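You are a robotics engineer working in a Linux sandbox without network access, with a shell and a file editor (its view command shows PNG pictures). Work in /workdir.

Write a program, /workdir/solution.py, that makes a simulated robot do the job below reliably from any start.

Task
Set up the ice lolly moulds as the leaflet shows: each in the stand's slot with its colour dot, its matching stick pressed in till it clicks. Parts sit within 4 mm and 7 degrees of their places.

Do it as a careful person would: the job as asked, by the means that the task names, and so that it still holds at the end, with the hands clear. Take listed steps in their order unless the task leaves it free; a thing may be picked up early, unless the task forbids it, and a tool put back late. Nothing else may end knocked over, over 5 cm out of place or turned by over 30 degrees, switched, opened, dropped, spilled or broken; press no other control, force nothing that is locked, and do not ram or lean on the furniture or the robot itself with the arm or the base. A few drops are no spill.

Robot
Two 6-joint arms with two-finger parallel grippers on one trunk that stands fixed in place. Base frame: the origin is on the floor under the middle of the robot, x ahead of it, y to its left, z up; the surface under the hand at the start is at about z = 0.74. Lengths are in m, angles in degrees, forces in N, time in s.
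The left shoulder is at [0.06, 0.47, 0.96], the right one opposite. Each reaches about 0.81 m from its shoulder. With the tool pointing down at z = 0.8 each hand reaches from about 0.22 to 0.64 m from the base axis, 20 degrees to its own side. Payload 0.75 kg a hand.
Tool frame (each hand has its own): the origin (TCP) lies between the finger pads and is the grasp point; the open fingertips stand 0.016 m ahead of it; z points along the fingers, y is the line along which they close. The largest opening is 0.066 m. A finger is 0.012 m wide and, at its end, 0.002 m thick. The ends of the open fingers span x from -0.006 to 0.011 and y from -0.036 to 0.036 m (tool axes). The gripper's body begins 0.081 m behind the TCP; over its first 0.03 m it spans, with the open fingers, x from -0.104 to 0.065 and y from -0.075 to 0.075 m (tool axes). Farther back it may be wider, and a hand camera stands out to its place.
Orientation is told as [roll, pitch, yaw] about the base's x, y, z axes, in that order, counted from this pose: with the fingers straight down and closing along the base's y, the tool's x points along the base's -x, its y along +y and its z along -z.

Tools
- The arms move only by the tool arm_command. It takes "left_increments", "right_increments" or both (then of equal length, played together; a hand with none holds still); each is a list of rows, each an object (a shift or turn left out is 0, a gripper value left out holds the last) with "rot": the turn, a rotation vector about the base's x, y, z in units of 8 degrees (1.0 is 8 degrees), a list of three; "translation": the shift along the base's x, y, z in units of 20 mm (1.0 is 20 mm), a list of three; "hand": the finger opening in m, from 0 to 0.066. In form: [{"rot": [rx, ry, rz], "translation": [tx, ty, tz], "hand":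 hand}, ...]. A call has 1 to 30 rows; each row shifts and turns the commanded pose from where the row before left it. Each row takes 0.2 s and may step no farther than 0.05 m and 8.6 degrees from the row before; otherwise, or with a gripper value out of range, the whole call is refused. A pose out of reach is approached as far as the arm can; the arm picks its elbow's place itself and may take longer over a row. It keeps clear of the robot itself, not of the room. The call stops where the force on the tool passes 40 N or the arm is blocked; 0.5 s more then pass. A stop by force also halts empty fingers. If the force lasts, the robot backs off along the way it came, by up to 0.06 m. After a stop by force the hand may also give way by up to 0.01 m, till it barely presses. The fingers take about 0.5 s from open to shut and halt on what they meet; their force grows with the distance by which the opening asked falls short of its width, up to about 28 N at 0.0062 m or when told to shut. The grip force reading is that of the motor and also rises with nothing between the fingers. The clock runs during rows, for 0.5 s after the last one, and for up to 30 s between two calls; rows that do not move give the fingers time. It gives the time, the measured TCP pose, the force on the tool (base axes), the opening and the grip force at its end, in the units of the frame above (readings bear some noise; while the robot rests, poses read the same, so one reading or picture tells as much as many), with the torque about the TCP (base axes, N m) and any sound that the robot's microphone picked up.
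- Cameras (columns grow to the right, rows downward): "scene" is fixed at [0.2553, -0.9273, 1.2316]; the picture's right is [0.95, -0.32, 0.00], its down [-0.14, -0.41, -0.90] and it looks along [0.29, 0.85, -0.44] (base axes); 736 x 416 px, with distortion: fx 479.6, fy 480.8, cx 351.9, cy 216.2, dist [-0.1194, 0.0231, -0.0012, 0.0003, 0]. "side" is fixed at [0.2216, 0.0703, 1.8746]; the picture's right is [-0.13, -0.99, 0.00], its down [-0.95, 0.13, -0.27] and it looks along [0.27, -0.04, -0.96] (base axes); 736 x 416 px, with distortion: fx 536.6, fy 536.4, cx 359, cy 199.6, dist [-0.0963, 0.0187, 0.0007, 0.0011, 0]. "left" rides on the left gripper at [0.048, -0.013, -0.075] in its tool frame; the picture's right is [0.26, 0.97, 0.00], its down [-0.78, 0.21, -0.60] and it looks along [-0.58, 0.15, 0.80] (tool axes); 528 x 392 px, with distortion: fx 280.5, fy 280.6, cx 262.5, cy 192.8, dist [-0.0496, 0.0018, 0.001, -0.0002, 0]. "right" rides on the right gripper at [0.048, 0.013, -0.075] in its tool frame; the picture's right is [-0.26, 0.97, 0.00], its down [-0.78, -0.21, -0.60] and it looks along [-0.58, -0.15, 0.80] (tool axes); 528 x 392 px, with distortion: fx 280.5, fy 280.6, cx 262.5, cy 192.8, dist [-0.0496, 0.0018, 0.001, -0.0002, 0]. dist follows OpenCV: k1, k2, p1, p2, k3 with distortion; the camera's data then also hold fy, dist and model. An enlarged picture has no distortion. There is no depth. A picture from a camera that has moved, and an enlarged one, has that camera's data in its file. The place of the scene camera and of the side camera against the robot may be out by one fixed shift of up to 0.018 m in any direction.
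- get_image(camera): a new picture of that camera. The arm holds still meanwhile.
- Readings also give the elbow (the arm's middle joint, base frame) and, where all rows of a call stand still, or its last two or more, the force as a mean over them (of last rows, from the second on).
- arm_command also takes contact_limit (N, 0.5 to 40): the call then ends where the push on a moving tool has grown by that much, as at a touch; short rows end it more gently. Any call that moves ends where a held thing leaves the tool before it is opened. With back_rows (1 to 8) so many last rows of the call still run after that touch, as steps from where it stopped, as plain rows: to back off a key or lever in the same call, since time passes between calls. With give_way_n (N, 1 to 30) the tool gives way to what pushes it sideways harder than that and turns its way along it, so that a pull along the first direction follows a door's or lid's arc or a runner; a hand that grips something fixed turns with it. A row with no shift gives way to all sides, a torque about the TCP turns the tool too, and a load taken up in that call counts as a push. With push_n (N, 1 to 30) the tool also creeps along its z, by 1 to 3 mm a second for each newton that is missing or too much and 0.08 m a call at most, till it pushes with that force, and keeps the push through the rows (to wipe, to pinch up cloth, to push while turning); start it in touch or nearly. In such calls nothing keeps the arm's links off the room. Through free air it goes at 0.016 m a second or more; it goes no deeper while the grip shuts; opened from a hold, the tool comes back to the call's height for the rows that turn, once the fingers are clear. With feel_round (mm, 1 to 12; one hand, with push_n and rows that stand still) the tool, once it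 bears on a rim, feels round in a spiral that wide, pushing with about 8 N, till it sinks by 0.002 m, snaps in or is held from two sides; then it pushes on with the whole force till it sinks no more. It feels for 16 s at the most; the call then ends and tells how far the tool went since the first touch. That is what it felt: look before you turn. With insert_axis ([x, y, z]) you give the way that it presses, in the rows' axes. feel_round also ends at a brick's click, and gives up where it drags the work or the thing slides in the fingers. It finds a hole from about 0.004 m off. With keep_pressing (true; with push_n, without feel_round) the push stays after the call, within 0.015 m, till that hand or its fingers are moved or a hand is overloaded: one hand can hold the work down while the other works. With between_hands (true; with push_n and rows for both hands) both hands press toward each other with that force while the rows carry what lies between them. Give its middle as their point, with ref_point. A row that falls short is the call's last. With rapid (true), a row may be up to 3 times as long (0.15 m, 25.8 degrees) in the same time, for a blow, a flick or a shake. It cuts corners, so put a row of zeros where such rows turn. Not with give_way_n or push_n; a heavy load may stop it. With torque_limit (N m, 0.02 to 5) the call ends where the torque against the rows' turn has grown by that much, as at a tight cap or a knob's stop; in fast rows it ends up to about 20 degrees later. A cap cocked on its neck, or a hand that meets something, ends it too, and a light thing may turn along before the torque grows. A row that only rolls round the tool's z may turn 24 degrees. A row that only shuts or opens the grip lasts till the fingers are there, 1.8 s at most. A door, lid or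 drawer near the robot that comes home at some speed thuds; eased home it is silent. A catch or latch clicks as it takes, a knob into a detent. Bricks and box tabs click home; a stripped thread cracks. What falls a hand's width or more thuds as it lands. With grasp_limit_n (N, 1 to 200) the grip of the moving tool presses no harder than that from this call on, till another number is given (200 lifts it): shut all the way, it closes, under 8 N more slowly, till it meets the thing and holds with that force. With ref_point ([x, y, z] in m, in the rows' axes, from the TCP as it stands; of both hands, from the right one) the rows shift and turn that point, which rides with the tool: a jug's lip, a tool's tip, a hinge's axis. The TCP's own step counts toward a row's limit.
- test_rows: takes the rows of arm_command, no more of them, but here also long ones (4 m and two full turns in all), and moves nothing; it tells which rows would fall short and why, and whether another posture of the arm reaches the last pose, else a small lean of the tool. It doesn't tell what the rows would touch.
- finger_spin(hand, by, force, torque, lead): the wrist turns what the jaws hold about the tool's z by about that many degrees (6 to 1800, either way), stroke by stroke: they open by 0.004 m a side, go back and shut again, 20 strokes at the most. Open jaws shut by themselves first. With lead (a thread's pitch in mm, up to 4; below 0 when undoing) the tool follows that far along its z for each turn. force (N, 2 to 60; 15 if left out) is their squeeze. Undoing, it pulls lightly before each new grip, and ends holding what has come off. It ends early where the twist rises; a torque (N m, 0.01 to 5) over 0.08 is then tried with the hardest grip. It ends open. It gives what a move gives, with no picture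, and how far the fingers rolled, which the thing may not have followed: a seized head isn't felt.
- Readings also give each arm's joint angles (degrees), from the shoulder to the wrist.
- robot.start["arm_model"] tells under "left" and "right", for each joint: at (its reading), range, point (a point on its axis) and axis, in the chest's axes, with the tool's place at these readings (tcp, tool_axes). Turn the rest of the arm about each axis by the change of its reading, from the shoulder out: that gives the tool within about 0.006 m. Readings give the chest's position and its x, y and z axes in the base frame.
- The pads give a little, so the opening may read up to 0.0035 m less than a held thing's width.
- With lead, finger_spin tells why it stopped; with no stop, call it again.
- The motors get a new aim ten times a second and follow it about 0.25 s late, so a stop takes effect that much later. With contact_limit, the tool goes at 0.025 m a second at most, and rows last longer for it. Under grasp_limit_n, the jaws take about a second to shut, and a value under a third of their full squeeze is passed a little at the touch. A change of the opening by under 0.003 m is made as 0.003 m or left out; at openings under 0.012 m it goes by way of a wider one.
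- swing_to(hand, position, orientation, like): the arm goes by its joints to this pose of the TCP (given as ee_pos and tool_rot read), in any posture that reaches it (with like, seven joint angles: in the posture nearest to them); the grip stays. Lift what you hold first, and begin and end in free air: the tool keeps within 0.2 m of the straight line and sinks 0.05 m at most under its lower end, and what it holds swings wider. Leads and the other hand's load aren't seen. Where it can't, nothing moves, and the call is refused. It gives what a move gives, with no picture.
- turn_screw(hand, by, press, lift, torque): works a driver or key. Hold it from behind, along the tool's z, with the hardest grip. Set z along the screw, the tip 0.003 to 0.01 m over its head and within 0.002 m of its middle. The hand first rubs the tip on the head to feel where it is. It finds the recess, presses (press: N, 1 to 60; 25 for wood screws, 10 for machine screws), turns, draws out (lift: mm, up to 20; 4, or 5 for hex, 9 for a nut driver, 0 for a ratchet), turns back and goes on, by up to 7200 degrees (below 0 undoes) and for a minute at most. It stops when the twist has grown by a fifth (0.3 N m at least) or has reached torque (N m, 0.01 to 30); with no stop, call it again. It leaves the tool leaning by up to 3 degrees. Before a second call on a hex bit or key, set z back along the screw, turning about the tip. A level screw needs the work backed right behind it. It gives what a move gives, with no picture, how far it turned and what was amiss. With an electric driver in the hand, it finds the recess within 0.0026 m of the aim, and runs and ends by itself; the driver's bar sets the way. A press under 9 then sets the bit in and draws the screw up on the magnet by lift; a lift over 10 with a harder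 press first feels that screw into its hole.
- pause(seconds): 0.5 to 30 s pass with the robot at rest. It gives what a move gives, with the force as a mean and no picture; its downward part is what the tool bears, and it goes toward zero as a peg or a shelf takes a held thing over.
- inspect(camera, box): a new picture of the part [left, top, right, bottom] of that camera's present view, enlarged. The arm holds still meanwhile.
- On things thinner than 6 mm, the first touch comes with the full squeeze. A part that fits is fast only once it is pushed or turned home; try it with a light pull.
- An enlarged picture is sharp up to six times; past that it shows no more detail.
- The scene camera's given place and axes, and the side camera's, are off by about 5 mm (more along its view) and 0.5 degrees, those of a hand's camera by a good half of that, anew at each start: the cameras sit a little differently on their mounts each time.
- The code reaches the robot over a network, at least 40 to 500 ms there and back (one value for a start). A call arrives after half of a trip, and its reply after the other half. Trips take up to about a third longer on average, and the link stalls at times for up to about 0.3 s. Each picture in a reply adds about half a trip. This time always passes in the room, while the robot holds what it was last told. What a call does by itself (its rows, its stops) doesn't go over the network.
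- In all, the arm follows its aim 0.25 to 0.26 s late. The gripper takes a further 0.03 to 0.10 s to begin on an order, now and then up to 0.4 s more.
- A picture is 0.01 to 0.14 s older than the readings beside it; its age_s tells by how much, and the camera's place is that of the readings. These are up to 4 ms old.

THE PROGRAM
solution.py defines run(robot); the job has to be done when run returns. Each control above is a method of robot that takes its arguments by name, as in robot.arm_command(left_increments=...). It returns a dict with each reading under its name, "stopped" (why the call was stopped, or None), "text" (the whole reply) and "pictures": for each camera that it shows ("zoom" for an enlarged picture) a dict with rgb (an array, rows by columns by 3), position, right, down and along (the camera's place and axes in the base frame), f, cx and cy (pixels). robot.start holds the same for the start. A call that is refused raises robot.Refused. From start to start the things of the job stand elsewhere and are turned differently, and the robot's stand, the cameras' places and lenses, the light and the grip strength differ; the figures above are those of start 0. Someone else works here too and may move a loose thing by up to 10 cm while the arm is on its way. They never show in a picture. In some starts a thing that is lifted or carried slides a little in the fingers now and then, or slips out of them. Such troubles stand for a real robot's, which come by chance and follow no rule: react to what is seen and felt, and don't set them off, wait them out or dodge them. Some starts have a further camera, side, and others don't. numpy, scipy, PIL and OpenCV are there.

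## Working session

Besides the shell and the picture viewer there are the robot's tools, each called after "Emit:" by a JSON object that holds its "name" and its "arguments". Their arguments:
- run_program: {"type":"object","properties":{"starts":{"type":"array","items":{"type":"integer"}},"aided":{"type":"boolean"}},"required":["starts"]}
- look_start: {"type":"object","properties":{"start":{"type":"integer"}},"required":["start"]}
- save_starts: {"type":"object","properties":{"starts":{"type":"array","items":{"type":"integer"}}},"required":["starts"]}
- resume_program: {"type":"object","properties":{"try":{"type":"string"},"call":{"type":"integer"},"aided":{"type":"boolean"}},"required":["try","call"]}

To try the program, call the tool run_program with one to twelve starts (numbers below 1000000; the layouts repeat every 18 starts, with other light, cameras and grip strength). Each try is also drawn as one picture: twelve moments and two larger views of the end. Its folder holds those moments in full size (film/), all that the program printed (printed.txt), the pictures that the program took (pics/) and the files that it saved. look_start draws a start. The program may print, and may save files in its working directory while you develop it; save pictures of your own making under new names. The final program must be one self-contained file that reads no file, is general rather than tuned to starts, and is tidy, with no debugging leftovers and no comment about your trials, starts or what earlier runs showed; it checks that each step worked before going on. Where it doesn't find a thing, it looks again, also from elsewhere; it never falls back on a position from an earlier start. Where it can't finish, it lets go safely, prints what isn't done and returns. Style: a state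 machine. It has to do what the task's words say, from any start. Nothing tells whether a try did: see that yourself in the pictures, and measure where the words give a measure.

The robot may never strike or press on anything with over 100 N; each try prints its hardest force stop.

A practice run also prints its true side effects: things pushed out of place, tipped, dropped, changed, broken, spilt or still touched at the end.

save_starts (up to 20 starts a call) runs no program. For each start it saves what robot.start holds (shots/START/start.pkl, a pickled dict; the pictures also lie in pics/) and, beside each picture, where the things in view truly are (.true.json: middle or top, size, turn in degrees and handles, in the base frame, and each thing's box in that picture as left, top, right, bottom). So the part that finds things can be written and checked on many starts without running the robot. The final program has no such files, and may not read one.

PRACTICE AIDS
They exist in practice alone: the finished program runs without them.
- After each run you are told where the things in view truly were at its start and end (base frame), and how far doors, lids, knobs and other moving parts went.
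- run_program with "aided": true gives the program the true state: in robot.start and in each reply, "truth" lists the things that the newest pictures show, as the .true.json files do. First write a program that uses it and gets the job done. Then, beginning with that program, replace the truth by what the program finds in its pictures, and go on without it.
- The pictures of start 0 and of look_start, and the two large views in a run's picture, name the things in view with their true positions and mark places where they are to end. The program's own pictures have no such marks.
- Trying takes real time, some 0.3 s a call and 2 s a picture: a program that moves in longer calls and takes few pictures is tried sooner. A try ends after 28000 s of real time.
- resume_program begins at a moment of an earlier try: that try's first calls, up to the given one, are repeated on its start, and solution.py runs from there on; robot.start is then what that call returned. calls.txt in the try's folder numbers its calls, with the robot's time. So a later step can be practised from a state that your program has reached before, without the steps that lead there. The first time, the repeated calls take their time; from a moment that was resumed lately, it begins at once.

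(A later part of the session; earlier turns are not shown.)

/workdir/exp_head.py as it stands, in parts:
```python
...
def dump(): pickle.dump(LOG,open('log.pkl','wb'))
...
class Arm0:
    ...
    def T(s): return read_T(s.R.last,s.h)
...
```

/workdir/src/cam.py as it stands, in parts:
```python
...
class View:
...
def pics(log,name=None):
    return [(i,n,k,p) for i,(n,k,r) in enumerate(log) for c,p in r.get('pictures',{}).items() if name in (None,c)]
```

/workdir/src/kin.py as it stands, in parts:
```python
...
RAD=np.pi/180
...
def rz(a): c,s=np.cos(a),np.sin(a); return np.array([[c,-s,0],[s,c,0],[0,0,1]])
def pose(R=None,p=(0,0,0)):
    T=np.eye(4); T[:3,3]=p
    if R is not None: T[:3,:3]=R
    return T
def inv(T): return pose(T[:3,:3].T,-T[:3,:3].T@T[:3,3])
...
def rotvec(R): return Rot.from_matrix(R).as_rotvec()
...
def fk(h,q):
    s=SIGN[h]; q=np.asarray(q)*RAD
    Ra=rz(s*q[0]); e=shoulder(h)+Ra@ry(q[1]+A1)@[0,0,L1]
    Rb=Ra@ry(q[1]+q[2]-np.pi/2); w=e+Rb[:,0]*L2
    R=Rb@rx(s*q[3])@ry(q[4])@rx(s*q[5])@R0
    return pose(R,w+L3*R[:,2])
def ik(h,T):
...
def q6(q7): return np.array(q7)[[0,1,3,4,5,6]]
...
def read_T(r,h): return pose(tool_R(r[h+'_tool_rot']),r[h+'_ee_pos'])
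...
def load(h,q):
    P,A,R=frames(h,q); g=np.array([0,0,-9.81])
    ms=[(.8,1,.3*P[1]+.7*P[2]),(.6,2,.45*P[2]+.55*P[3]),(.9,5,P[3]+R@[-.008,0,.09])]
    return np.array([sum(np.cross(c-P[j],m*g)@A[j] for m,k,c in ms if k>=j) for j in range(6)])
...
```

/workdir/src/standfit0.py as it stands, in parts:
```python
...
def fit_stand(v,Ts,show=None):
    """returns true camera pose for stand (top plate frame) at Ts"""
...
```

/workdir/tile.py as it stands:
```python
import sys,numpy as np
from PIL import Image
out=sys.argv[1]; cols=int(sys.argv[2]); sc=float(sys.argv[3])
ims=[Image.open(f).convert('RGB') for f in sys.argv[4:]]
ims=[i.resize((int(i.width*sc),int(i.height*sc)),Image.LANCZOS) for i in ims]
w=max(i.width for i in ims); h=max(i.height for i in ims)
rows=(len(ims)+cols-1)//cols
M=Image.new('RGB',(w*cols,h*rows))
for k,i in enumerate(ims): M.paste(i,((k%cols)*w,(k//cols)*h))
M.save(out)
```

View /workdir/pics/a.png

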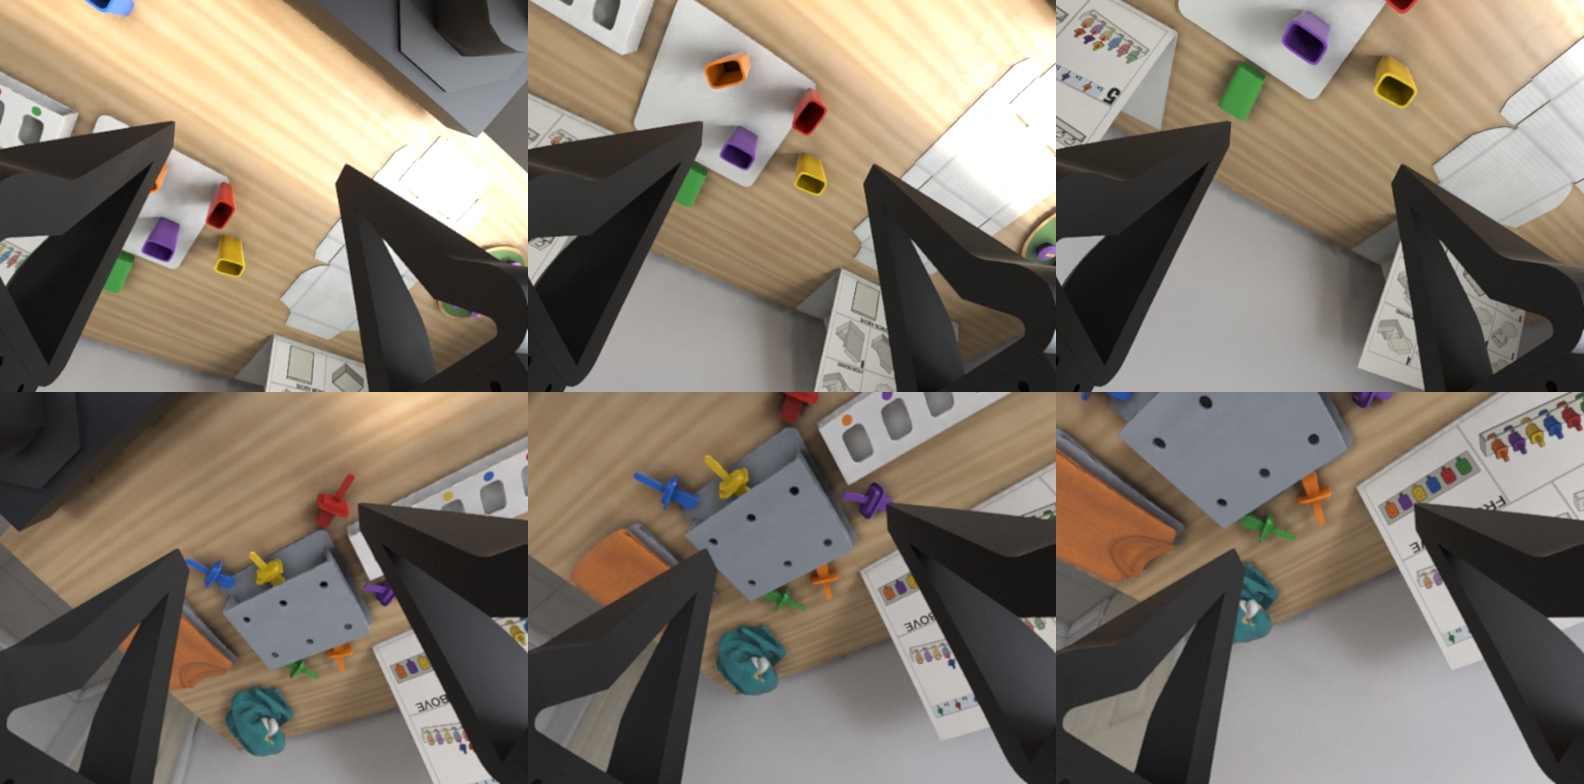

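```bash
cd /workdir; cat > t6.py <<'E'
import sys; sys.path.insert(0,'src')
from standfit0 import *
import pickle
from PIL import Image
np.set_printoptions(suppress=True,precision=1,linewidth=200)
data={}
for S in (0,10,12,15):
    log=pickle.load(open(f'runs/010_start{S}/log.pkl','rb'))
    st=[t for t in log[0][2]['truth'] if t['name']=='lolly stand'][0]
    Ts=pose(rz(st['yaw']*RAD),np.array(st['centre'])+[0,0,.022]); print(S,st); show=[]
    for h in ('left','right'):
      for i,n,k,p in pics(log,h):
        if i==0: continue
        r=log[i-1][2]; v=View(p); o=fit_stand(v,Ts,show)
        if o is None: continue
        Tt=read_T(r,h); M=inv(Tt)@v.T; True_=o[0]@inv(M); q=q6(r[h+'_joint angles'])
        dq=min((a-q for a in ik(h,True_)),key=np.linalg.norm,default=None)
        print(h[0],i,q,'tcp',1e3*(True_[:3,3]-Tt[:3,3]),'rt',rotvec(Tt[:3,:3].T@True_[:3,:3])/RAD,round(o[1],2),o[2:], 'dq',dq)
        data.setdefault((S,h),[]).append(dict(q=q,Tt=Tt,M=M,cam=o[0],err=o[1],nd=o[2],n=o[3],Ts=Ts))
pickle.dump(data,open('calib.pkl','wb'))
E
python t6.py
```

```text
0 {'name': 'lolly stand', 'centre': [0.493, -0.052, 0.762], 'size': [0.328, 0.084, 0.044], 'yaw': -91.0, 'tilt': 0, 'foot_top_z': [0.74, 0.784]}
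l 9 [ 63.8  36.   64.7 -24.   62.3  69.6] tcp [-3.8 12.  -6.7] rt [-1.   2.4 -4.9] 0.07 (6, 115) dq [-0.8 -1.3  2.8  2.   0.   3.9]
l 11 [57.2 38.2 56.2 -4.8 59.9 93.2] tcp [-1.3  8.2  4.6] rt [-1.9  2.9 -5.3] 0.17 (4, 151) dq [-1.5 -0.8 -0.2  4.2  2.5  1.9]
l 13 [ 58.   38.2  74.5 -13.8  34.9  23.6] tcp [-2.5 22.4  5.1] rt [ 0.8  3.5 -7.3] 0.18 (4, 143) dq [-1.8 -3.   3.2  5.2  2.4  1.6]
l 15 [56.8 47.8 46.7 -1.7 55.8 89.9] tcp [-0.6  9.5  3.2] rt [-1.4  2.7 -5.4] 0.23 (4, 143) dq [-1.5 -1.5  1.6  4.1  1.3  2. ]
l 17 [48.2 46.6 51.  -2.4 72.1  6.5] tcp [-2.9 12.4  3.9] rt [ 3.3  1.8 -4.8] 0.23 (4, 148) dq [-1.9 -2.2  3.1  4.   0.4  1.8]
l 19 [53.7 46.9 41.  -7.  79.1 19. ] tcp [-2.8 13.9  3. ] rt [ 3.1  2.5 -4.1] 0.28 (6, 145) dq [-2.  -3.   4.5  4.3 -0.5  1.5]
l 21 [42.4 21.5 97.9 39.3 30.6 21.1] tcp [-0.6  9.2 11.2] rt [-0.3  1.1 -7.4] 0.23 (5, 171) dq [-1.2 -1.8  0.2 -0.5  2.8  7.4]
l 23 [  58.7    9.3  127.2 -102.    23.5  -29.9] tcp [12.4 21.6  8. ] rt [ 3.5  0.4 -6.2] 0.2 (6, 205) dq [-2.6 -2.3  0.1  9.5  0.1 -5. ]
l 25 [  74.2   55.8   45.5  -50.6   61.4 -130.5] tcp [ 9.5 13.6  2.8] rt [-1.3 -4.3 -4.8] 0.15 (3, 135) dq [-2.  -1.9  0.7  5.4  1.   0.2]
r 34 [ 47.9  20.2 100.5   0.6  26.6   6.8] tcp [-4.5  2.1  1. ] rt [ 0.7 -1.5  2. ] 0.16 (5, 117) dq [ 1.1 -0.7  1.6 -3.7 -2.2  6.4]
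r 36 [ 61.5  14.5 121.5 -75.   39.9 -51.8] tcp [-10.5  10.    9.7] rt [ 0.3 -1.2  2. ] 0.28 (6, 164) dq [ 1.8 -1.3 -1.2  4.8  0.9 -2. ]
r 38 [  56.9   22.6   84.9  -27.2   54.5 -134.2] tcp [-2.7  7.3  4.7] rt [1.  1.1 2.5] 0.22 (5, 170) dq [ 0.6 -0.3 -0.1 -0.2 -0.8  3.1]
r 40 [37.8 16.2 98.5 24.2 39.8 61. ] tcp [-4.4  2.2  3.9] rt [ 0.4 -1.4  2.9] 0.16 (5, 151) dq [ 1.3 -0.8  0.2 -3.4 -0.   6.8]
r 42 [49.  17.2 93.7 -8.4 45.2 23.7] tcp [-4.6  2.8  0.8] rt [ 0.7 -1.8  2.3] 0.14 (6, 134) dq [ 1.4 -0.9  1.7 -3.1 -1.9  5.8]
r 44 [  56.3   20.1   92.2  -31.5   50.4 -125.8] tcp [-4.   9.   5.4] rt [0.5 1.  2.3] 0.21 (6, 200) dq [ 1.1 -0.  -0.8 -0.6  0.2  3.4]
r 46 [  29.2    8.3  110.1   27.5   34.6 -127.5] tcp [-0.3  0.6  4.4] rt [0.3 1.2 2.2] 0.19 (4, 166) dq [ 0.7 -0.8  0.1 -2.4 -0.6  5. ]
r 48 [ 33.5   8.1 107.2   7.8  44.1  -7.3] tcp [-2.2  1.6  9.9] rt [1.6 0.7 3. ] 0.21 (6, 149) dq [ 1.2 -0.7 -1.3 -3.1  2.4  6.5]
r 50 [ 35.9  25.   79.9   0.9  63.9 -98.3] tcp [2.5 3.4 2.6] rt [0.7 0.9 2.7] 0.06 (4, 142) dq [ 0.5 -0.  -0.5 -0.9 -0.3  3.6]
10 {'name': 'lolly stand', 'centre': [0.46, 0.049, 0.762], 'size': [0.328, 0.084, 0.044], 'yaw': -87.0, 'tilt': 0, 'foot_top_z': [0.74, 0.784]}
l 3 [ 32.7  -6.1  91.3   4.1 102.6  48.3] tcp [11.9 11.7  5.5] rt [ 1.9  5.3 -0.5] 0.14 (4, 11) dq [-5.7  2.3 -2.9  4.3  3.5 -4. ]
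l 9 [ 62.2  38.9  58.5 -20.2  74.4  77.5] tcp [-0.   3.6 -5.2] rt [-0.7  2.1 -2.5] 0.08 (6, 85) dq [-0.8  0.3 -0.   2.1  0.6  1.3]
l 11 [  37.1   25.    75.5    5.4   70.4 -128.4] tcp [ 7.8  4.  -0.9] rt [-0.5 -3.2 -3. ] 0.16 (6, 68) dq [-2.1  1.9 -2.9  3.3  2.8  0.1]
l 13 [ 78.3  25.8  96.1 -57.6  70.1 -83. ] tcp [ 4.2 11.8 -5.8] rt [ 1.5 -1.2 -2.2] 0.05 (6, 89) dq [-1.  -0.4  1.5  0.8 -0.   2.3]
l 15 [  38.9   32.5   59.1    9.3   77.1 -123.3] tcp [11.2  4.  -1.7] rt [-0.1 -3.8 -3.1] 0.16 (6, 66) dq [-2.4  3.4 -5.3  3.8  4.4  0.5]
l 17 [  54.2   38.7   62.8  -13.9   69.1 -116.5] tcp [ 2.9  6.6 -2.3] rt [-0.5 -1.7 -2.8] 0.17 (6, 56) dq [-1.4 -0.5  1.1  2.1 -0.5  1. ]
l 19 [ 54.6  19.7  95.6 -21.3  53.4  71.9] tcp [-0.8  4.9 -4.4] rt [-0.5  1.9 -3.1] 0.0 (4, 61) dq [-1.   0.   0.2  2.1  0.4  1.2]
l 21 [ 40.5   7.1 116.6  -6.2  30.1 -89.3] tcp [ 2.4  8.  -1.1] rt [ 0.7 -0.3 -4. ] 0.16 (6, 116) dq [-1.4 -0.3  0.3  2.   0.5  1. ]
l 23 [ 31.8  17.1  90.4  18.   57.  163.4] tcp [ 9.7  2.7 -0. ] rt [-3.2 -0.7 -4. ] 0.19 (6, 70) dq [-2.3  2.1 -2.7  3.8  2.9  0. ]
l 25 [  53.    31.2   77.7   -9.1   49.3 -150.3] tcp [ 4.7  5.7 -1.6] rt [-0.9 -1.1 -3.3] 0.17 (4, 55) dq [-1.3  0.   0.1  2.3  0.3  0.5]
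r 28 [ 40.5  -0.9  84.6   4.9 102.9  56.2] tcp [-4.   9.9 29. ] rt [ 1.1  3.2 -0.9] 0.17 (3, 53) dq [ 0.5  3.4 -9.3  2.4  8.6  1. ]
r 34 [  67.6   20.5  100.6  -52.6   34.2 -115.1] tcp [ 4.7 -7.7  7.3] rt [ 0.4 -1.5  0.2] 0.23 (5, 121) dq [-1.4 -1.4 -0.2  5.1  0.5 -5.7]
r 36 [ 45.9  24.8  83.6   1.4  53.9 -14.5] tcp [-2.4 -7.9  7.9] rt [-2.4  0.6 -0.1] 0.14 (3, 116) dq [-1.4 -1.2  0.2  3.1  2.3 -3.2]
r 38 [47.2 45.  47.4  7.5 76.4 72.4] tcp [-1.8 -0.6  8.2] rt [-0.3  2.5 -0.9] 0.16 (4, 97) dq [-0.8 -0.2 -1.1  2.5  1.9 -2. ]
r 40 [ 77.7  40.6  67.5 -41.9  67.7  86.6] tcp [-4.4 -5.2 -1. ] rt [ 0.3  2.  -0.7] 0.18 (6, 109) dq [-0.2 -1.   1.1  2.   0.2 -1.6]
r 42 [ 34.8  21.  105.   56.1  35.7  -9.6] tcp [-0.9 -6.4 15. ] rt [-0.6  0.8  1.4] 0.15 (5, 117) dq [-1.1 -2.  -0.  -1.3  2.8  2.7]
r 44 [56.3 45.4 54.6 -0.3 54.4 86.5] tcp [-2.9 -1.2 10.2] rt [0.8 1.9 0.1] 0.13 (4, 125) dq [-0.5 -0.6 -1.2  2.4  2.7 -1.6]
r 46 [  44.6   39.    66.3    2.9   65.2 -161.9] tcp [ 4.4 -2.5  7.5] rt [ 1.8 -1.  -0.7] 0.14 (5, 91) dq [-1.3  0.2 -1.8  2.3  2.2 -2.8]
r 48 [ 64.5  26.4  90.1 -32.5  44.9  64.9] tcp [-4.8 -6.1  0.5] rt [-0.3  1.3 -0.1] 0.12 (6, 104) dq [-0.2 -1.2  1.5  1.7  0.1 -1.4]
r 50 [  51.2   36.4   63.9   -3.7   62.9 -154.5] tcp [ 4.6 -4.   6.2] rt [ 2.  -1.2 -0.5] 0.18 (4, 96) dq [-1.5 -0.1 -1.1  3.1  1.5 -3.3]
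12 {'name': 'lolly stand', 'centre': [0.551, 0.01, 0.762], 'size': [0.328, 0.084, 0.044], 'yaw': -90.0, 'tilt': 0, 'foot_top_z': [0.74, 0.784]}
l 5 [25.9  7.1 74.3 -0.6 98.1 40.7] tcp [ 2.3 -0.3  2.6] rt [-1.9  0.7 -0.4] 0.19 (3, 89) dq [ 0.4  1.7 -2.8 -1.   2.8  0.6]
l 9 [ 55.   22.5  89.7 -32.9  49.5  77. ] tcp [ 6.4  1.  -4.9] rt [-1.1 -0.7  0.5] 0.1 (5, 138) dq [-0.2  1.3 -0.8 -1.4  0.5  0.4]
l 11 [27.9 26.6 90.2 33.4 40.4 26.5] tcp [ 2.2 -1.9 -4.7] rt [-1.3  0.4  0. ] 0.12 (3, 119) dq [ 0.3  1.1 -1.6 -2.   1.   1.9]
l 13 [ 48.4  26.6  91.3 -10.8  23.6   8.5] tcp [ 5.6 -4.3 -6.1] rt [-0.8  0.3  0.7] 0.02 (4, 122) dq [ 0.1  1.8 -1.7 -1.9  0.3  1.2]
l 15 [ 46.2  33.5  67.9 -15.6  66.4  49.9] tcp [ 4.4  2.1 -6.4] rt [-1.1 -0.5  0.3] 0.12 (4, 96) dq [-0.1  0.9 -0.2 -1.3 -0.2  0.3]
l 17 [  68.3   44.5   56.8  -47.9   69.3 -116.2] tcp [ 1.6  0.2 -8.9] rt [1.2 0.4 0.4] 0.12 (6, 167) dq [ 0.2  1.2 -0.2 -1.2  0.3  0.9]
l 19 [  41.5   49.1   39.8    9.3   67.6 -111.2] tcp [-0.9 -4.1 -7.2] rt [ 1.  -0.1  0.1] 0.03 (4, 85) dq [ 0.5  1.8 -2.4 -0.5  1.5  0.7]
l 21 [  40.6   22.    99.4   -3.6   22.6 -150.4] tcp [-0.2 -3.2 -8.8] rt [ 0.4 -1.2  0.3] 0.17 (6, 142) dq [ 0.2  1.4 -1.   0.2  0.8 -0.2]
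l 23 [ 54.2  32.8  63.8 -18.   67.   39.2] tcp [7.4 1.9 5.8] rt [-0.6  2.1  0.3] 0.33 (6, 164) dq [-1.1  2.1 -5.3  1.6  4.8 -2.6]
l 25 [  60.2   38.4   58.4  -34.    68.6 -122.1] tcp [ 2.6  1.  -4.4] rt [ 0.3 -0.8  0.3] 0.26 (6, 189) dq [-0.4  0.8 -0.9  0.7  0.6 -0.9]
r 30 [ 33.3  13.4  65.9  -0.8 100.2  48. ] tcp [ 2.1  6.6 10.6] rt [-2.7  0.9 -3.2] 0.21 (5, 149) dq [-0.6  0.5 -2.8  2.6  0.9 -3.3]
r 34 [  52.3   32.8   70.4  -19.    47.8 -162.2] tcp [-4.7  2.7  4.2] rt [ 2.6  1.  -1.3] 0.15 (6, 157) dq [-0.4 -1.4  1.5  3.2 -1.9 -3.6]
r 36 [41.2 34.9 58.3 -1.7 73.1  5.4] tcp [1.2 3.8 6.2] rt [-3.2 -1.9 -2.2] 0.24 (5, 170) dq [-0.9 -1.1  1.1  3.5 -2.1 -4.2]
r 38 [ 37.6  45.3  51.8  24.   57.1 156.1] tcp [-0.4 -1.2  6.1] rt [ 1.   3.4 -1.8] 0.17 (6, 132) dq [-0.6 -2.6  5.   3.8 -4.5 -5.2]
r 40 [ 34.7  15.2  98.7   8.2  39.4 -22.7] tcp [ 1.7 -0.5 16.2] rt [-0.6 -2.  -0.4] 0.22 (3, 158) dq [-0.7 -1.7 -0.2  2.3  0.4 -2.5]
r 42 [ 67.   26.1  94.1 -53.1  57.  106.8] tcp [-7.2 -1.2 -6.2] rt [-1.7  2.3 -1.5] 0.11 (5, 151) dq [-0.1 -1.4  2.5  1.3 -3.  -1.5]
r 44 [ 58.7  23.9  95.  -50.5  43.6 -79.3] tcp [-9.7  3.1  7. ] rt [ 0.6 -3.5 -1.3] 0.28 (6, 168) dq [-0.  -1.5 -0.7  6.6  0.5 -7.1]
r 46 [ 64.3  23.3 106.9 -74.7  45.7 -76.6] tcp [-1.2 -2.7  4. ] rt [ 2.9 -7.1 -0.8] 0.37 (6, 144) dq [ -2.5  -2.7  -1.3  12.8  -4.1 -14.2]
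r 48 [  63.9   46.7   48.1  -35.3   63.1 -109. ] tcp [-2.   2.2  1.7] rt [ 3.3 -3.8 -1.4] 0.16 (5, 150) dq [-1.4 -1.3  0.6  6.2 -1.8 -5.6]
r 50 [ 48.6  30.8  87.  -17.6  31.8  16.9] tcp [-0.6  2.1  4.4] rt [-1.7 -2.7 -0.8] 0.12 (4, 142) dq [-0.5 -1.3  2.3  1.9 -4.2 -2.7]
15 {'name': 'lolly stand', 'centre': [0.478, 0.106, 0.762], 'size': [0.328, 0.084, 0.044], 'yaw': -92.0, 'tilt': 0, 'foot_top_z': [0.74, 0.784]}
l 3 [ 32.7  -5.9  91.1   4.2 102.7  48.2] tcp [10.6 -4.4 11.6] rt [-0.1  2.5 -0.3] 0.21 (3, 59) dq [-1.4  3.4 -5.8  1.7  4.2 -0.4]
l 9 [ 24.2  13.8 121.1  84.9  34.3  83.5] tcp [0.4 1.8 4.1] rt [ 0.6  0.6 -0.4] 0.01 (5, 106) dq [-0.1 -0.9  0.6  0.5 -0.5  0.1]
l 11 [ 38.9  10.5 116.3 -11.   29.5  30.3] tcp [-6.5 -2.5  8.1] rt [-0.3  1.  -1.5] 0.29 (6, 119) dq [ 0.9 -1.1 -0.6  0.4  2.8  1.8]
l 13 [46.  44.4 50.4 -4.2 83.1 50.6] tcp [-2.3 -2.7  4. ] rt [ 0.9  1.  -0.7] 0.22 (5, 121) dq [-0.2 -0.3 -0.3  1.4  0.4  0.4]
l 15 [ 40.6  13.2 106.1  -1.6  38.3  14.5] tcp [-4.   1.5  9.6] rt [ 1.4  1.  -1.2] 0.33 (6, 151) dq [-0.6 -1.3 -0.3  2.9  2.2 -1.5]
l 17 [45.3 23.9 76.1  1.3 65.2 -2.3] tcp [-1. -1.  8.] rt [ 1.2  0.6 -1.2] 0.15 (4, 107) dq [-0.4  0.1 -1.8  1.3  2.3  0.4]
l 19 [ 17.9   6.1 124.1  48.9  32.  -79.5] tcp [-4.3  6.   8.1] rt [ 0.2  0.4 -1.6] 0.3 (4, 161) dq [-0.8 -1.9  0.5 -2.   1.6  3.3]
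l 21 [ 50.7   2.7 127.7 -60.2  18.5 -85.1] tcp [-0.8  0.5 10.4] rt [ 0.2 -1.4 -1.4] 0.2 (6, 130) dq [ -0.5  -1.6  -1.3  11.5   1.6 -10.4]
l 23 [46.3 50.2 40.6  2.6 83.1 60.1] tcp [-2.2 -2.   4.5] rt [ 1.   1.  -0.7] 0.18 (6, 110) dq [-0.2 -0.8  0.6  1.4 -0.3  0.3]
l 25 [ 51.3  47.6  51.2 -10.   77.6  64.8] tcp [-2.8 -2.9  4.7] rt [ 1.   1.6 -0.7] 0.31 (6, 128) dq [-0.3 -0.5 -0.4  1.9  0.5 -0.1]
r 34 [  66.5   20.4  103.   -65.5   28.3 -117.5] tcp [-14.2  20.   19.7] rt [ 1.3 -0.5 -5.4] 0.29 (5, 149) dq [  2.3  -0.1  -4.9   9.5   3.3 -14.3]
r 36 [  59.5   41.7   50.9  -17.4   71.7 -158. ] tcp [-4.2  8.4  6.2] rt [-2.3  2.2 -4.2] 0.19 (5, 151) dq [ 1.8  0.2 -0.7 -3.6 -0.2 -1.5]
r 38 [  66.5   23.4   98.   -55.8   28.3 -133.4] tcp [-4.  13.6 13.6] rt [ 3.4  0.7 -4. ] 0.2 (5, 119) dq [ -0.2  -0.3  -3.    9.7  -0.7 -13.8]
r 40 [ 59.7  38.5  58.9 -13.8  64.2  23.8] tcp [ 22.7 -12.2 -13.3] rt [-8.9 -4.3 -3.7] 0.6 (5, 82) dq [ -5.8  -3.7  10.1  10.7 -14.  -13.9]
r 42 [  47.7   48.3   44.7   10.5   65.7 -102.9] tcp [-2.6  6.3  1.4] rt [-0.4  2.4 -4.4] 0.17 (3, 143) dq [ 1.5  0.7 -2.  -3.3  0.9 -1.5]
r 44 [ 79.6  39.3  81.4 -61.6  50.5 110.2] tcp [-17.7   8.3   7.4] rt [-4.4 -2.6 -5.4] 0.45 (5, 186) dq [ 2.1 -1.7  3.5 -6.2 -2.5  1.2]
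r 46 [  59.2   47.2   43.3  -15.9   73.8 -155.2] tcp [-4.5  8.1  5.8] rt [-2.3  2.3 -4. ] 0.2 (6, 155) dq [ 1.8  0.1 -0.6 -3.5 -0.1 -1.5]
r 48 [ 66.7  44.9  45.9 -22.6  82.3  59.6] tcp [ 8.8  6.1 15.6] rt [-0.8  0.6 -3.6] 0.39 (6, 160) dq [-0.9  3.2 -9.1  1.3  4.9 -6.7]
```

```bash
cd /workdir; python tile.py pics/a.png 6 0.5 $(for s in 1 2 3 4 5 6 7 8 9 11 13 14; do echo shots/$s/pics/000_left.png shots/$s/pics/000_right.png; done); cat shots/3/pics/000_right.json
```

```text
{"position": [0.2254, -0.0828, 1.1524], "right": [0.2552, 0.9668, -0.0131], "down": [0.7795, -0.1977, 0.5943], "along": [0.5721, -0.1619, -0.8041], "f": 280.5, "cx": 262.5, "cy": 192.8, "fy": 280.6, "dist": [-0.0496, 0.0018, 0.001, -0.0002, 0], "model": "radial", "age_s": 0.036}
```

View /workdir/pics/a.png

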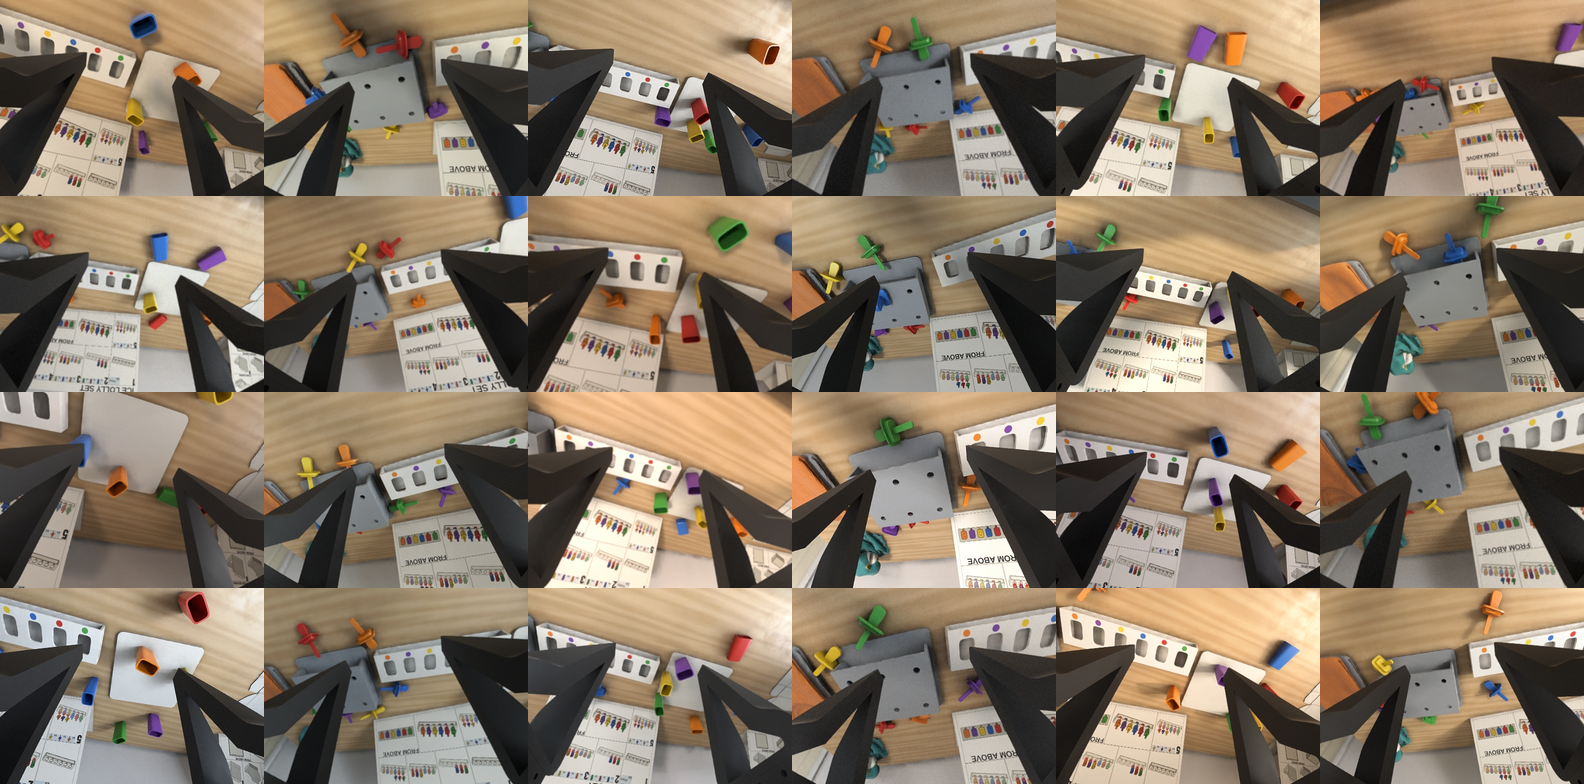

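```bash
mkdir -p /workdir/parts && cd /workdir && cat > parts/00_head.py <<'E'
"""Set up the ice lolly moulds: every mould into the slot with its dot, then every stick pressed home."""
import itertools
from dataclasses import dataclass, field

import cv2
import numpy as np
from scipy.optimize import least_squares
from scipy.spatial.transform import Rotation

MM = 1e-3
DEG = np.pi / 180
TABLE = 0.74
HANDS = ("left", "right")
OTHER = {"left": "right", "right": "left"}
SIDE = {"left": 1, "right": -1}
UP = np.array([0.0, 0.0, 1.0])
E
cat > parts/10_geometry.py <<'E'


# ---------------------------------------------------------------- geometry

def about(axis, degrees):
    """Rotation (or a stack of them) about the base axis 0, 1 or 2."""
    angle = np.asarray(degrees, float) * DEG
    R = np.zeros(angle.shape + (3, 3))
    i, j = (axis + 1) % 3, (axis + 2) % 3
    R[..., axis, axis] = 1
    R[..., i, i] = R[..., j, j] = np.cos(angle)
    R[..., j, i] = np.sin(angle)
    R[..., i, j] = -np.sin(angle)
    return R


def pose(R=np.eye(3), p=(0, 0, 0)):
    R, p = np.asarray(R, float), np.asarray(p, float)
    T = np.zeros(np.broadcast_shapes(R.shape[:-2], p.shape[:-1]) + (4, 4))
    T[..., :3, :3], T[..., :3, 3], T[..., 3, 3] = R, p, 1
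    return T


def inverse(T):
    R = np.swapaxes(T[..., :3, :3], -1, -2)
    return pose(R, -(R @ T[..., :3, 3:])[..., 0])


def apply(T, points):
    return np.asarray(points) @ np.swapaxes(T[..., :3, :3], -1, -2) + T[..., None, :3, 3]


def shifted(T, by):
    return pose(T[..., :3, :3], T[..., :3, 3] + by)


def nudged(T, step):
    """T shifted by step[:3] (mm) and turned about its own origin by step[3:] (degrees), in base axes."""
    turn = cv2.Rodrigues(np.asarray(step[3:], float) * DEG)[0]
    return pose(turn @ T[:3, :3], T[:3, 3] + np.asarray(step[:3]) * MM)


def difference(A, B):
    """The step that nudges B onto A."""
    turn = Rotation.from_matrix(A[:3, :3] @ B[:3, :3].T).as_rotvec()
    return np.r_[(A[:3, 3] - B[:3, 3]) / MM, turn / DEG]


def apart(A, B):
    """Distance (mm) and angle (degrees) between two poses."""
    step = difference(A, B)
    return np.linalg.norm(step[:3]), np.linalg.norm(step[3:])


def between(A, B, share):
    return nudged(A, difference(B, A) * share)


def unit(v):
    return v / np.maximum(np.linalg.norm(v, axis=-1, keepdims=True), 1e-12)


def heading(v):
    return np.arctan2(v[..., 1], v[..., 0]) / DEG


def wrapped(degrees):
    return (degrees + 180) % 360 - 180


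def belief(shift, turn, axes=np.eye(3)):
    """Information matrix of a pose known to within shift (mm) and turn (degrees) along the given axes."""
    information = np.zeros((6, 6))
    information[:3, :3] = axes / np.square(shift) @ axes.T
    information[3:, 3:] = axes / np.square(turn) @ axes.T
    return information
E
cat > parts/20_arm_model.py <<'E'


# ---------------------------------------------------------------- the arms' build

UPPER_ARM, UPPER_ARM_BEND = np.hypot(0.30, 0.06), np.arctan2(0.06, 0.30) / DEG
FOREARM, TOOL_LENGTH = 0.30, 0.1997
JOINT_LOW = np.array([-175.0, -104, 2, -175, -105, -175])
JOINT_HIGH = np.array([175.0, 70, 178, 175, 126, 175])
POINTING_DOWN = np.diag([-1.0, 1, -1])
WRIST_TO_TOOL = about(1, 90)
WIDE_OPEN = 0.066


def shoulder(hand):
    return np.array([0.06, 0.47 * SIDE[hand], 0.96])


def aim(azimuth, lean, roll=0):
    """Tool leaning from straight down toward the azimuth; at roll 0 the camera is on its under side."""
    return about(2, azimuth) @ about(1, -np.asarray(lean)) @ POINTING_DOWN @ about(2, roll)


def links(hand, q):
    """Elbow, wrist, tool pose and the six joint axes for joint angles q (degrees, may be a stack)."""
    q, sign = np.moveaxis(np.asarray(q, float), -1, 0), -SIDE[hand]
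    swivel = about(2, sign * q[0])
    elbow = shoulder(hand) + (swivel @ about(1, q[1] + UPPER_ARM_BEND))[..., 2] * UPPER_ARM
    forearm = swivel @ about(1, q[1] + q[2] - 90)
    wrist = elbow + forearm[..., 0] * FOREARM
    rolled = forearm @ about(0, sign * q[3])
    R = rolled @ about(1, q[4]) @ about(0, sign * q[5]) @ WRIST_TO_TOOL
    axes = (sign * swivel[..., 2], swivel[..., 1], swivel[..., 1], sign * forearm[..., 0], rolled[..., 1],
            sign * R[..., 2])
    return elbow, wrist, pose(R, wrist + TOOL_LENGTH * R[..., 2]), axes


def tool_pose(hand, q):
    return links(hand, q)[2]


def joints_for(hand, T, bend=1):
    """Joint angles for tool poses with the wrist bent the given way; NaN where out of reach."""
    sign = -SIDE[hand]
    wrist = T[..., :3, 3] - TOOL_LENGTH * T[..., :3, 2] - shoulder(hand)
    reach = np.linalg.norm(wrist, axis=-1)
    swivel, rise = heading(wrist), np.arcsin(wrist[..., 2] / reach) / DEG
    with np.errstate(invalid="ignore"):
        at_shoulder = np.arccos((UPPER_ARM ** 2 + reach ** 2 - FOREARM ** 2) / (2 * UPPER_ARM * reach)) / DEG
        at_wrist = np.arccos((FOREARM ** 2 + reach ** 2 - UPPER_ARM ** 2) / (2 * FOREARM * reach)) / DEG
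    forearm = about(2, swivel) @ about(1, at_wrist - rise)
    M = np.swapaxes(forearm, -1, -2) @ T[..., :3, :3] @ WRIST_TO_TOOL.T
    return np.stack([sign * swivel, 90 - rise - at_shoulder - UPPER_ARM_BEND,
                     at_shoulder + at_wrist + UPPER_ARM_BEND,
                     sign * np.arctan2(bend * M[..., 1, 0], -bend * M[..., 2, 0]) / DEG,
                     bend * np.arccos(np.clip(M[..., 0, 0], -1, 1)) / DEG,
                     sign * np.arctan2(bend * M[..., 0, 1], bend * M[..., 0, 2]) / DEG], -1)


def joints_near(hand, T, q):
    options = [joints_for(hand, T, bend) for bend in (1, -1)]
    return min(options, key=lambda option: np.abs(option - q).max())


def gravity_load(hand, q):
    """Torque (N m) that the arm's own weight puts on each joint."""
    elbow, wrist, tool, axes = links(hand, q)
    origins = (shoulder(hand), shoulder(hand), elbow, wrist, wrist, wrist)
    masses = ((0.8, 1, 0.3 * shoulder(hand) + 0.7 * elbow), (0.6, 2, 0.45 * elbow + 0.55 * wrist),
              (0.9, 5, wrist + tool[..., :3, :3] @ [-0.008, 0, 0.09]))
    return np.stack([sum((np.cross(centre - origins[j], -9.81 * mass * UP) * axes[j]).sum(-1)
                         for mass, last, centre in masses if last >= j) for j in range(6)], -1)


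def friction_band(hand, q):
    """Middle and half width (degrees) of the band by which each joint may trail its command."""
    load = gravity_load(hand, q)
    return (np.array([0, -0.2, -0.3, 0, 0, 0]) - load * [0, 0.162, 0, 0.5, 0.4, 0],
            np.array([0.17, 0.5, 0.5, 0.18, 0.24, 0.22]) + np.abs(load) * [0, 0.096, 0, 0.3, 0, 0])


def read_pose(reply, hand):
    turn = Rotation.from_euler("xyz", reply[hand + "_tool_rot"], degrees=True).as_matrix()
    return pose(turn @ POINTING_DOWN, reply[hand + "_ee_pos"])


def read_joints(reply, hand):
    return np.delete(np.array(reply[hand + "_joint angles"], float), 2)
E
cat > parts/30_shapes.py <<'E'


# ---------------------------------------------------------------- the things' shapes (convex pieces, z up)

HUES = {"green": 115, "red": 0, "blue": 217, "yellow": 48, "purple": 275, "orange": 22}
SLOT_PLACES = (np.arange(6) - 2.5) * 0.052
STAND_SIZE = np.array([0.328, 0.084, 0.044])
DOT_OFFSET = -0.0323


def ring(half_x, half_y, z, corners=32):
    """A rounded rectangle, sizes in mm."""
    angle = np.arange(corners) * 2 * np.pi / corners
    c, s = np.cos(angle), np.sin(angle)
    radius = (np.abs(c) ** 5 + np.abs(s) ** 5) ** -0.2
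    return np.c_[half_x * radius * c, half_y * radius * s, np.full(corners, z)] * MM


def tab(half_x, half_y, root, end, radius):
    """A flat tongue along z with a rounded end, sizes in mm."""
    angle, way = np.linspace(0, np.pi / 2, 5), np.sign(end - root)
    y = np.r_[half_y, half_y - radius + radius * np.cos(angle)]
    z = np.r_[root, end - way * radius * (1 - np.sin(angle))]
    return np.vstack([np.c_[np.full(6, sx * half_x), sy * y, z] for sx in (1, -1) for sy in (1, -1)]) * MM


SOLIDS = {
    "mould": [np.vstack([ring(15.5, 23.5, 37.5), ring(11.5, 19.5, -37.5)])],
    "stick": [np.vstack([ring(17.8, 25.8, 5), ring(17.8, 25.8, 8)]),
              np.vstack([ring(13.5, 21, 5), ring(13.5, 21, 4), ring(10, 18.7, -2)]),
              tab(4.5, 11, 8, 47, 8), tab(2, 5.25, -2, -47, 5)],
}
E
cat > build.py <<'E'
import glob,sys
src=''.join(open(f).read() for f in sorted(glob.glob('/workdir/parts/*.py')))
open('/workdir/lib.py','w').write(src)
if len(sys.argv)>1:
    open('/workdir/solution.py','w').write(src+''.join('\n\n'+open(f).read() for f in sys.argv[1:] if f!='final'))
E
python build.py; python - <<'E'
import sys; sys.path.insert(0,'/workdir'); sys.path.insert(0,'/workdir/src')
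from lib import *
import kin
q=np.array([40,20,80,30,50,-60.])
for h in HANDS:
    print(abs(tool_pose(h,q)-kin.fk(h,q)).max(), joints_for(h,tool_pose(h,q)), joints_for(h,tool_pose(h,q),-1), abs(gravity_load(h,q)-kin.load(h,q)).max(), gravity_load(h,np.array([q,q])).shape)
E
python - <<'E'
from PIL import Image
ims=[Image.open(f'/workdir/shots/{s}/pics/000_{h}.png').convert('RGB') for s,h in ((7,'left'),(8,'right'))]
M=Image.new('RGB',(1584,784))
for i,im in enumerate(ims): M.paste(im.point(lambda v:min(255,int(255*(v/255)**.6))).resize((792,588),Image.LANCZOS),(792*i,0))
M.crop((0,0,1584,588)).save('/workdir/pics/a.png')
E
```

```text
1.1102230246251565e-16 [ 40.  20.  80.  30.  50. -60.] [  40.   20.   80. -150.  -50.  120.] 8.881784197001252e-16 (2, 6)
1.1102230246251565e-16 [ 40.  20.  80.  30.  50. -60.] [  40.   20.   80. -150.  -50.  120.] 8.881784197001252e-16 (2, 6)
```

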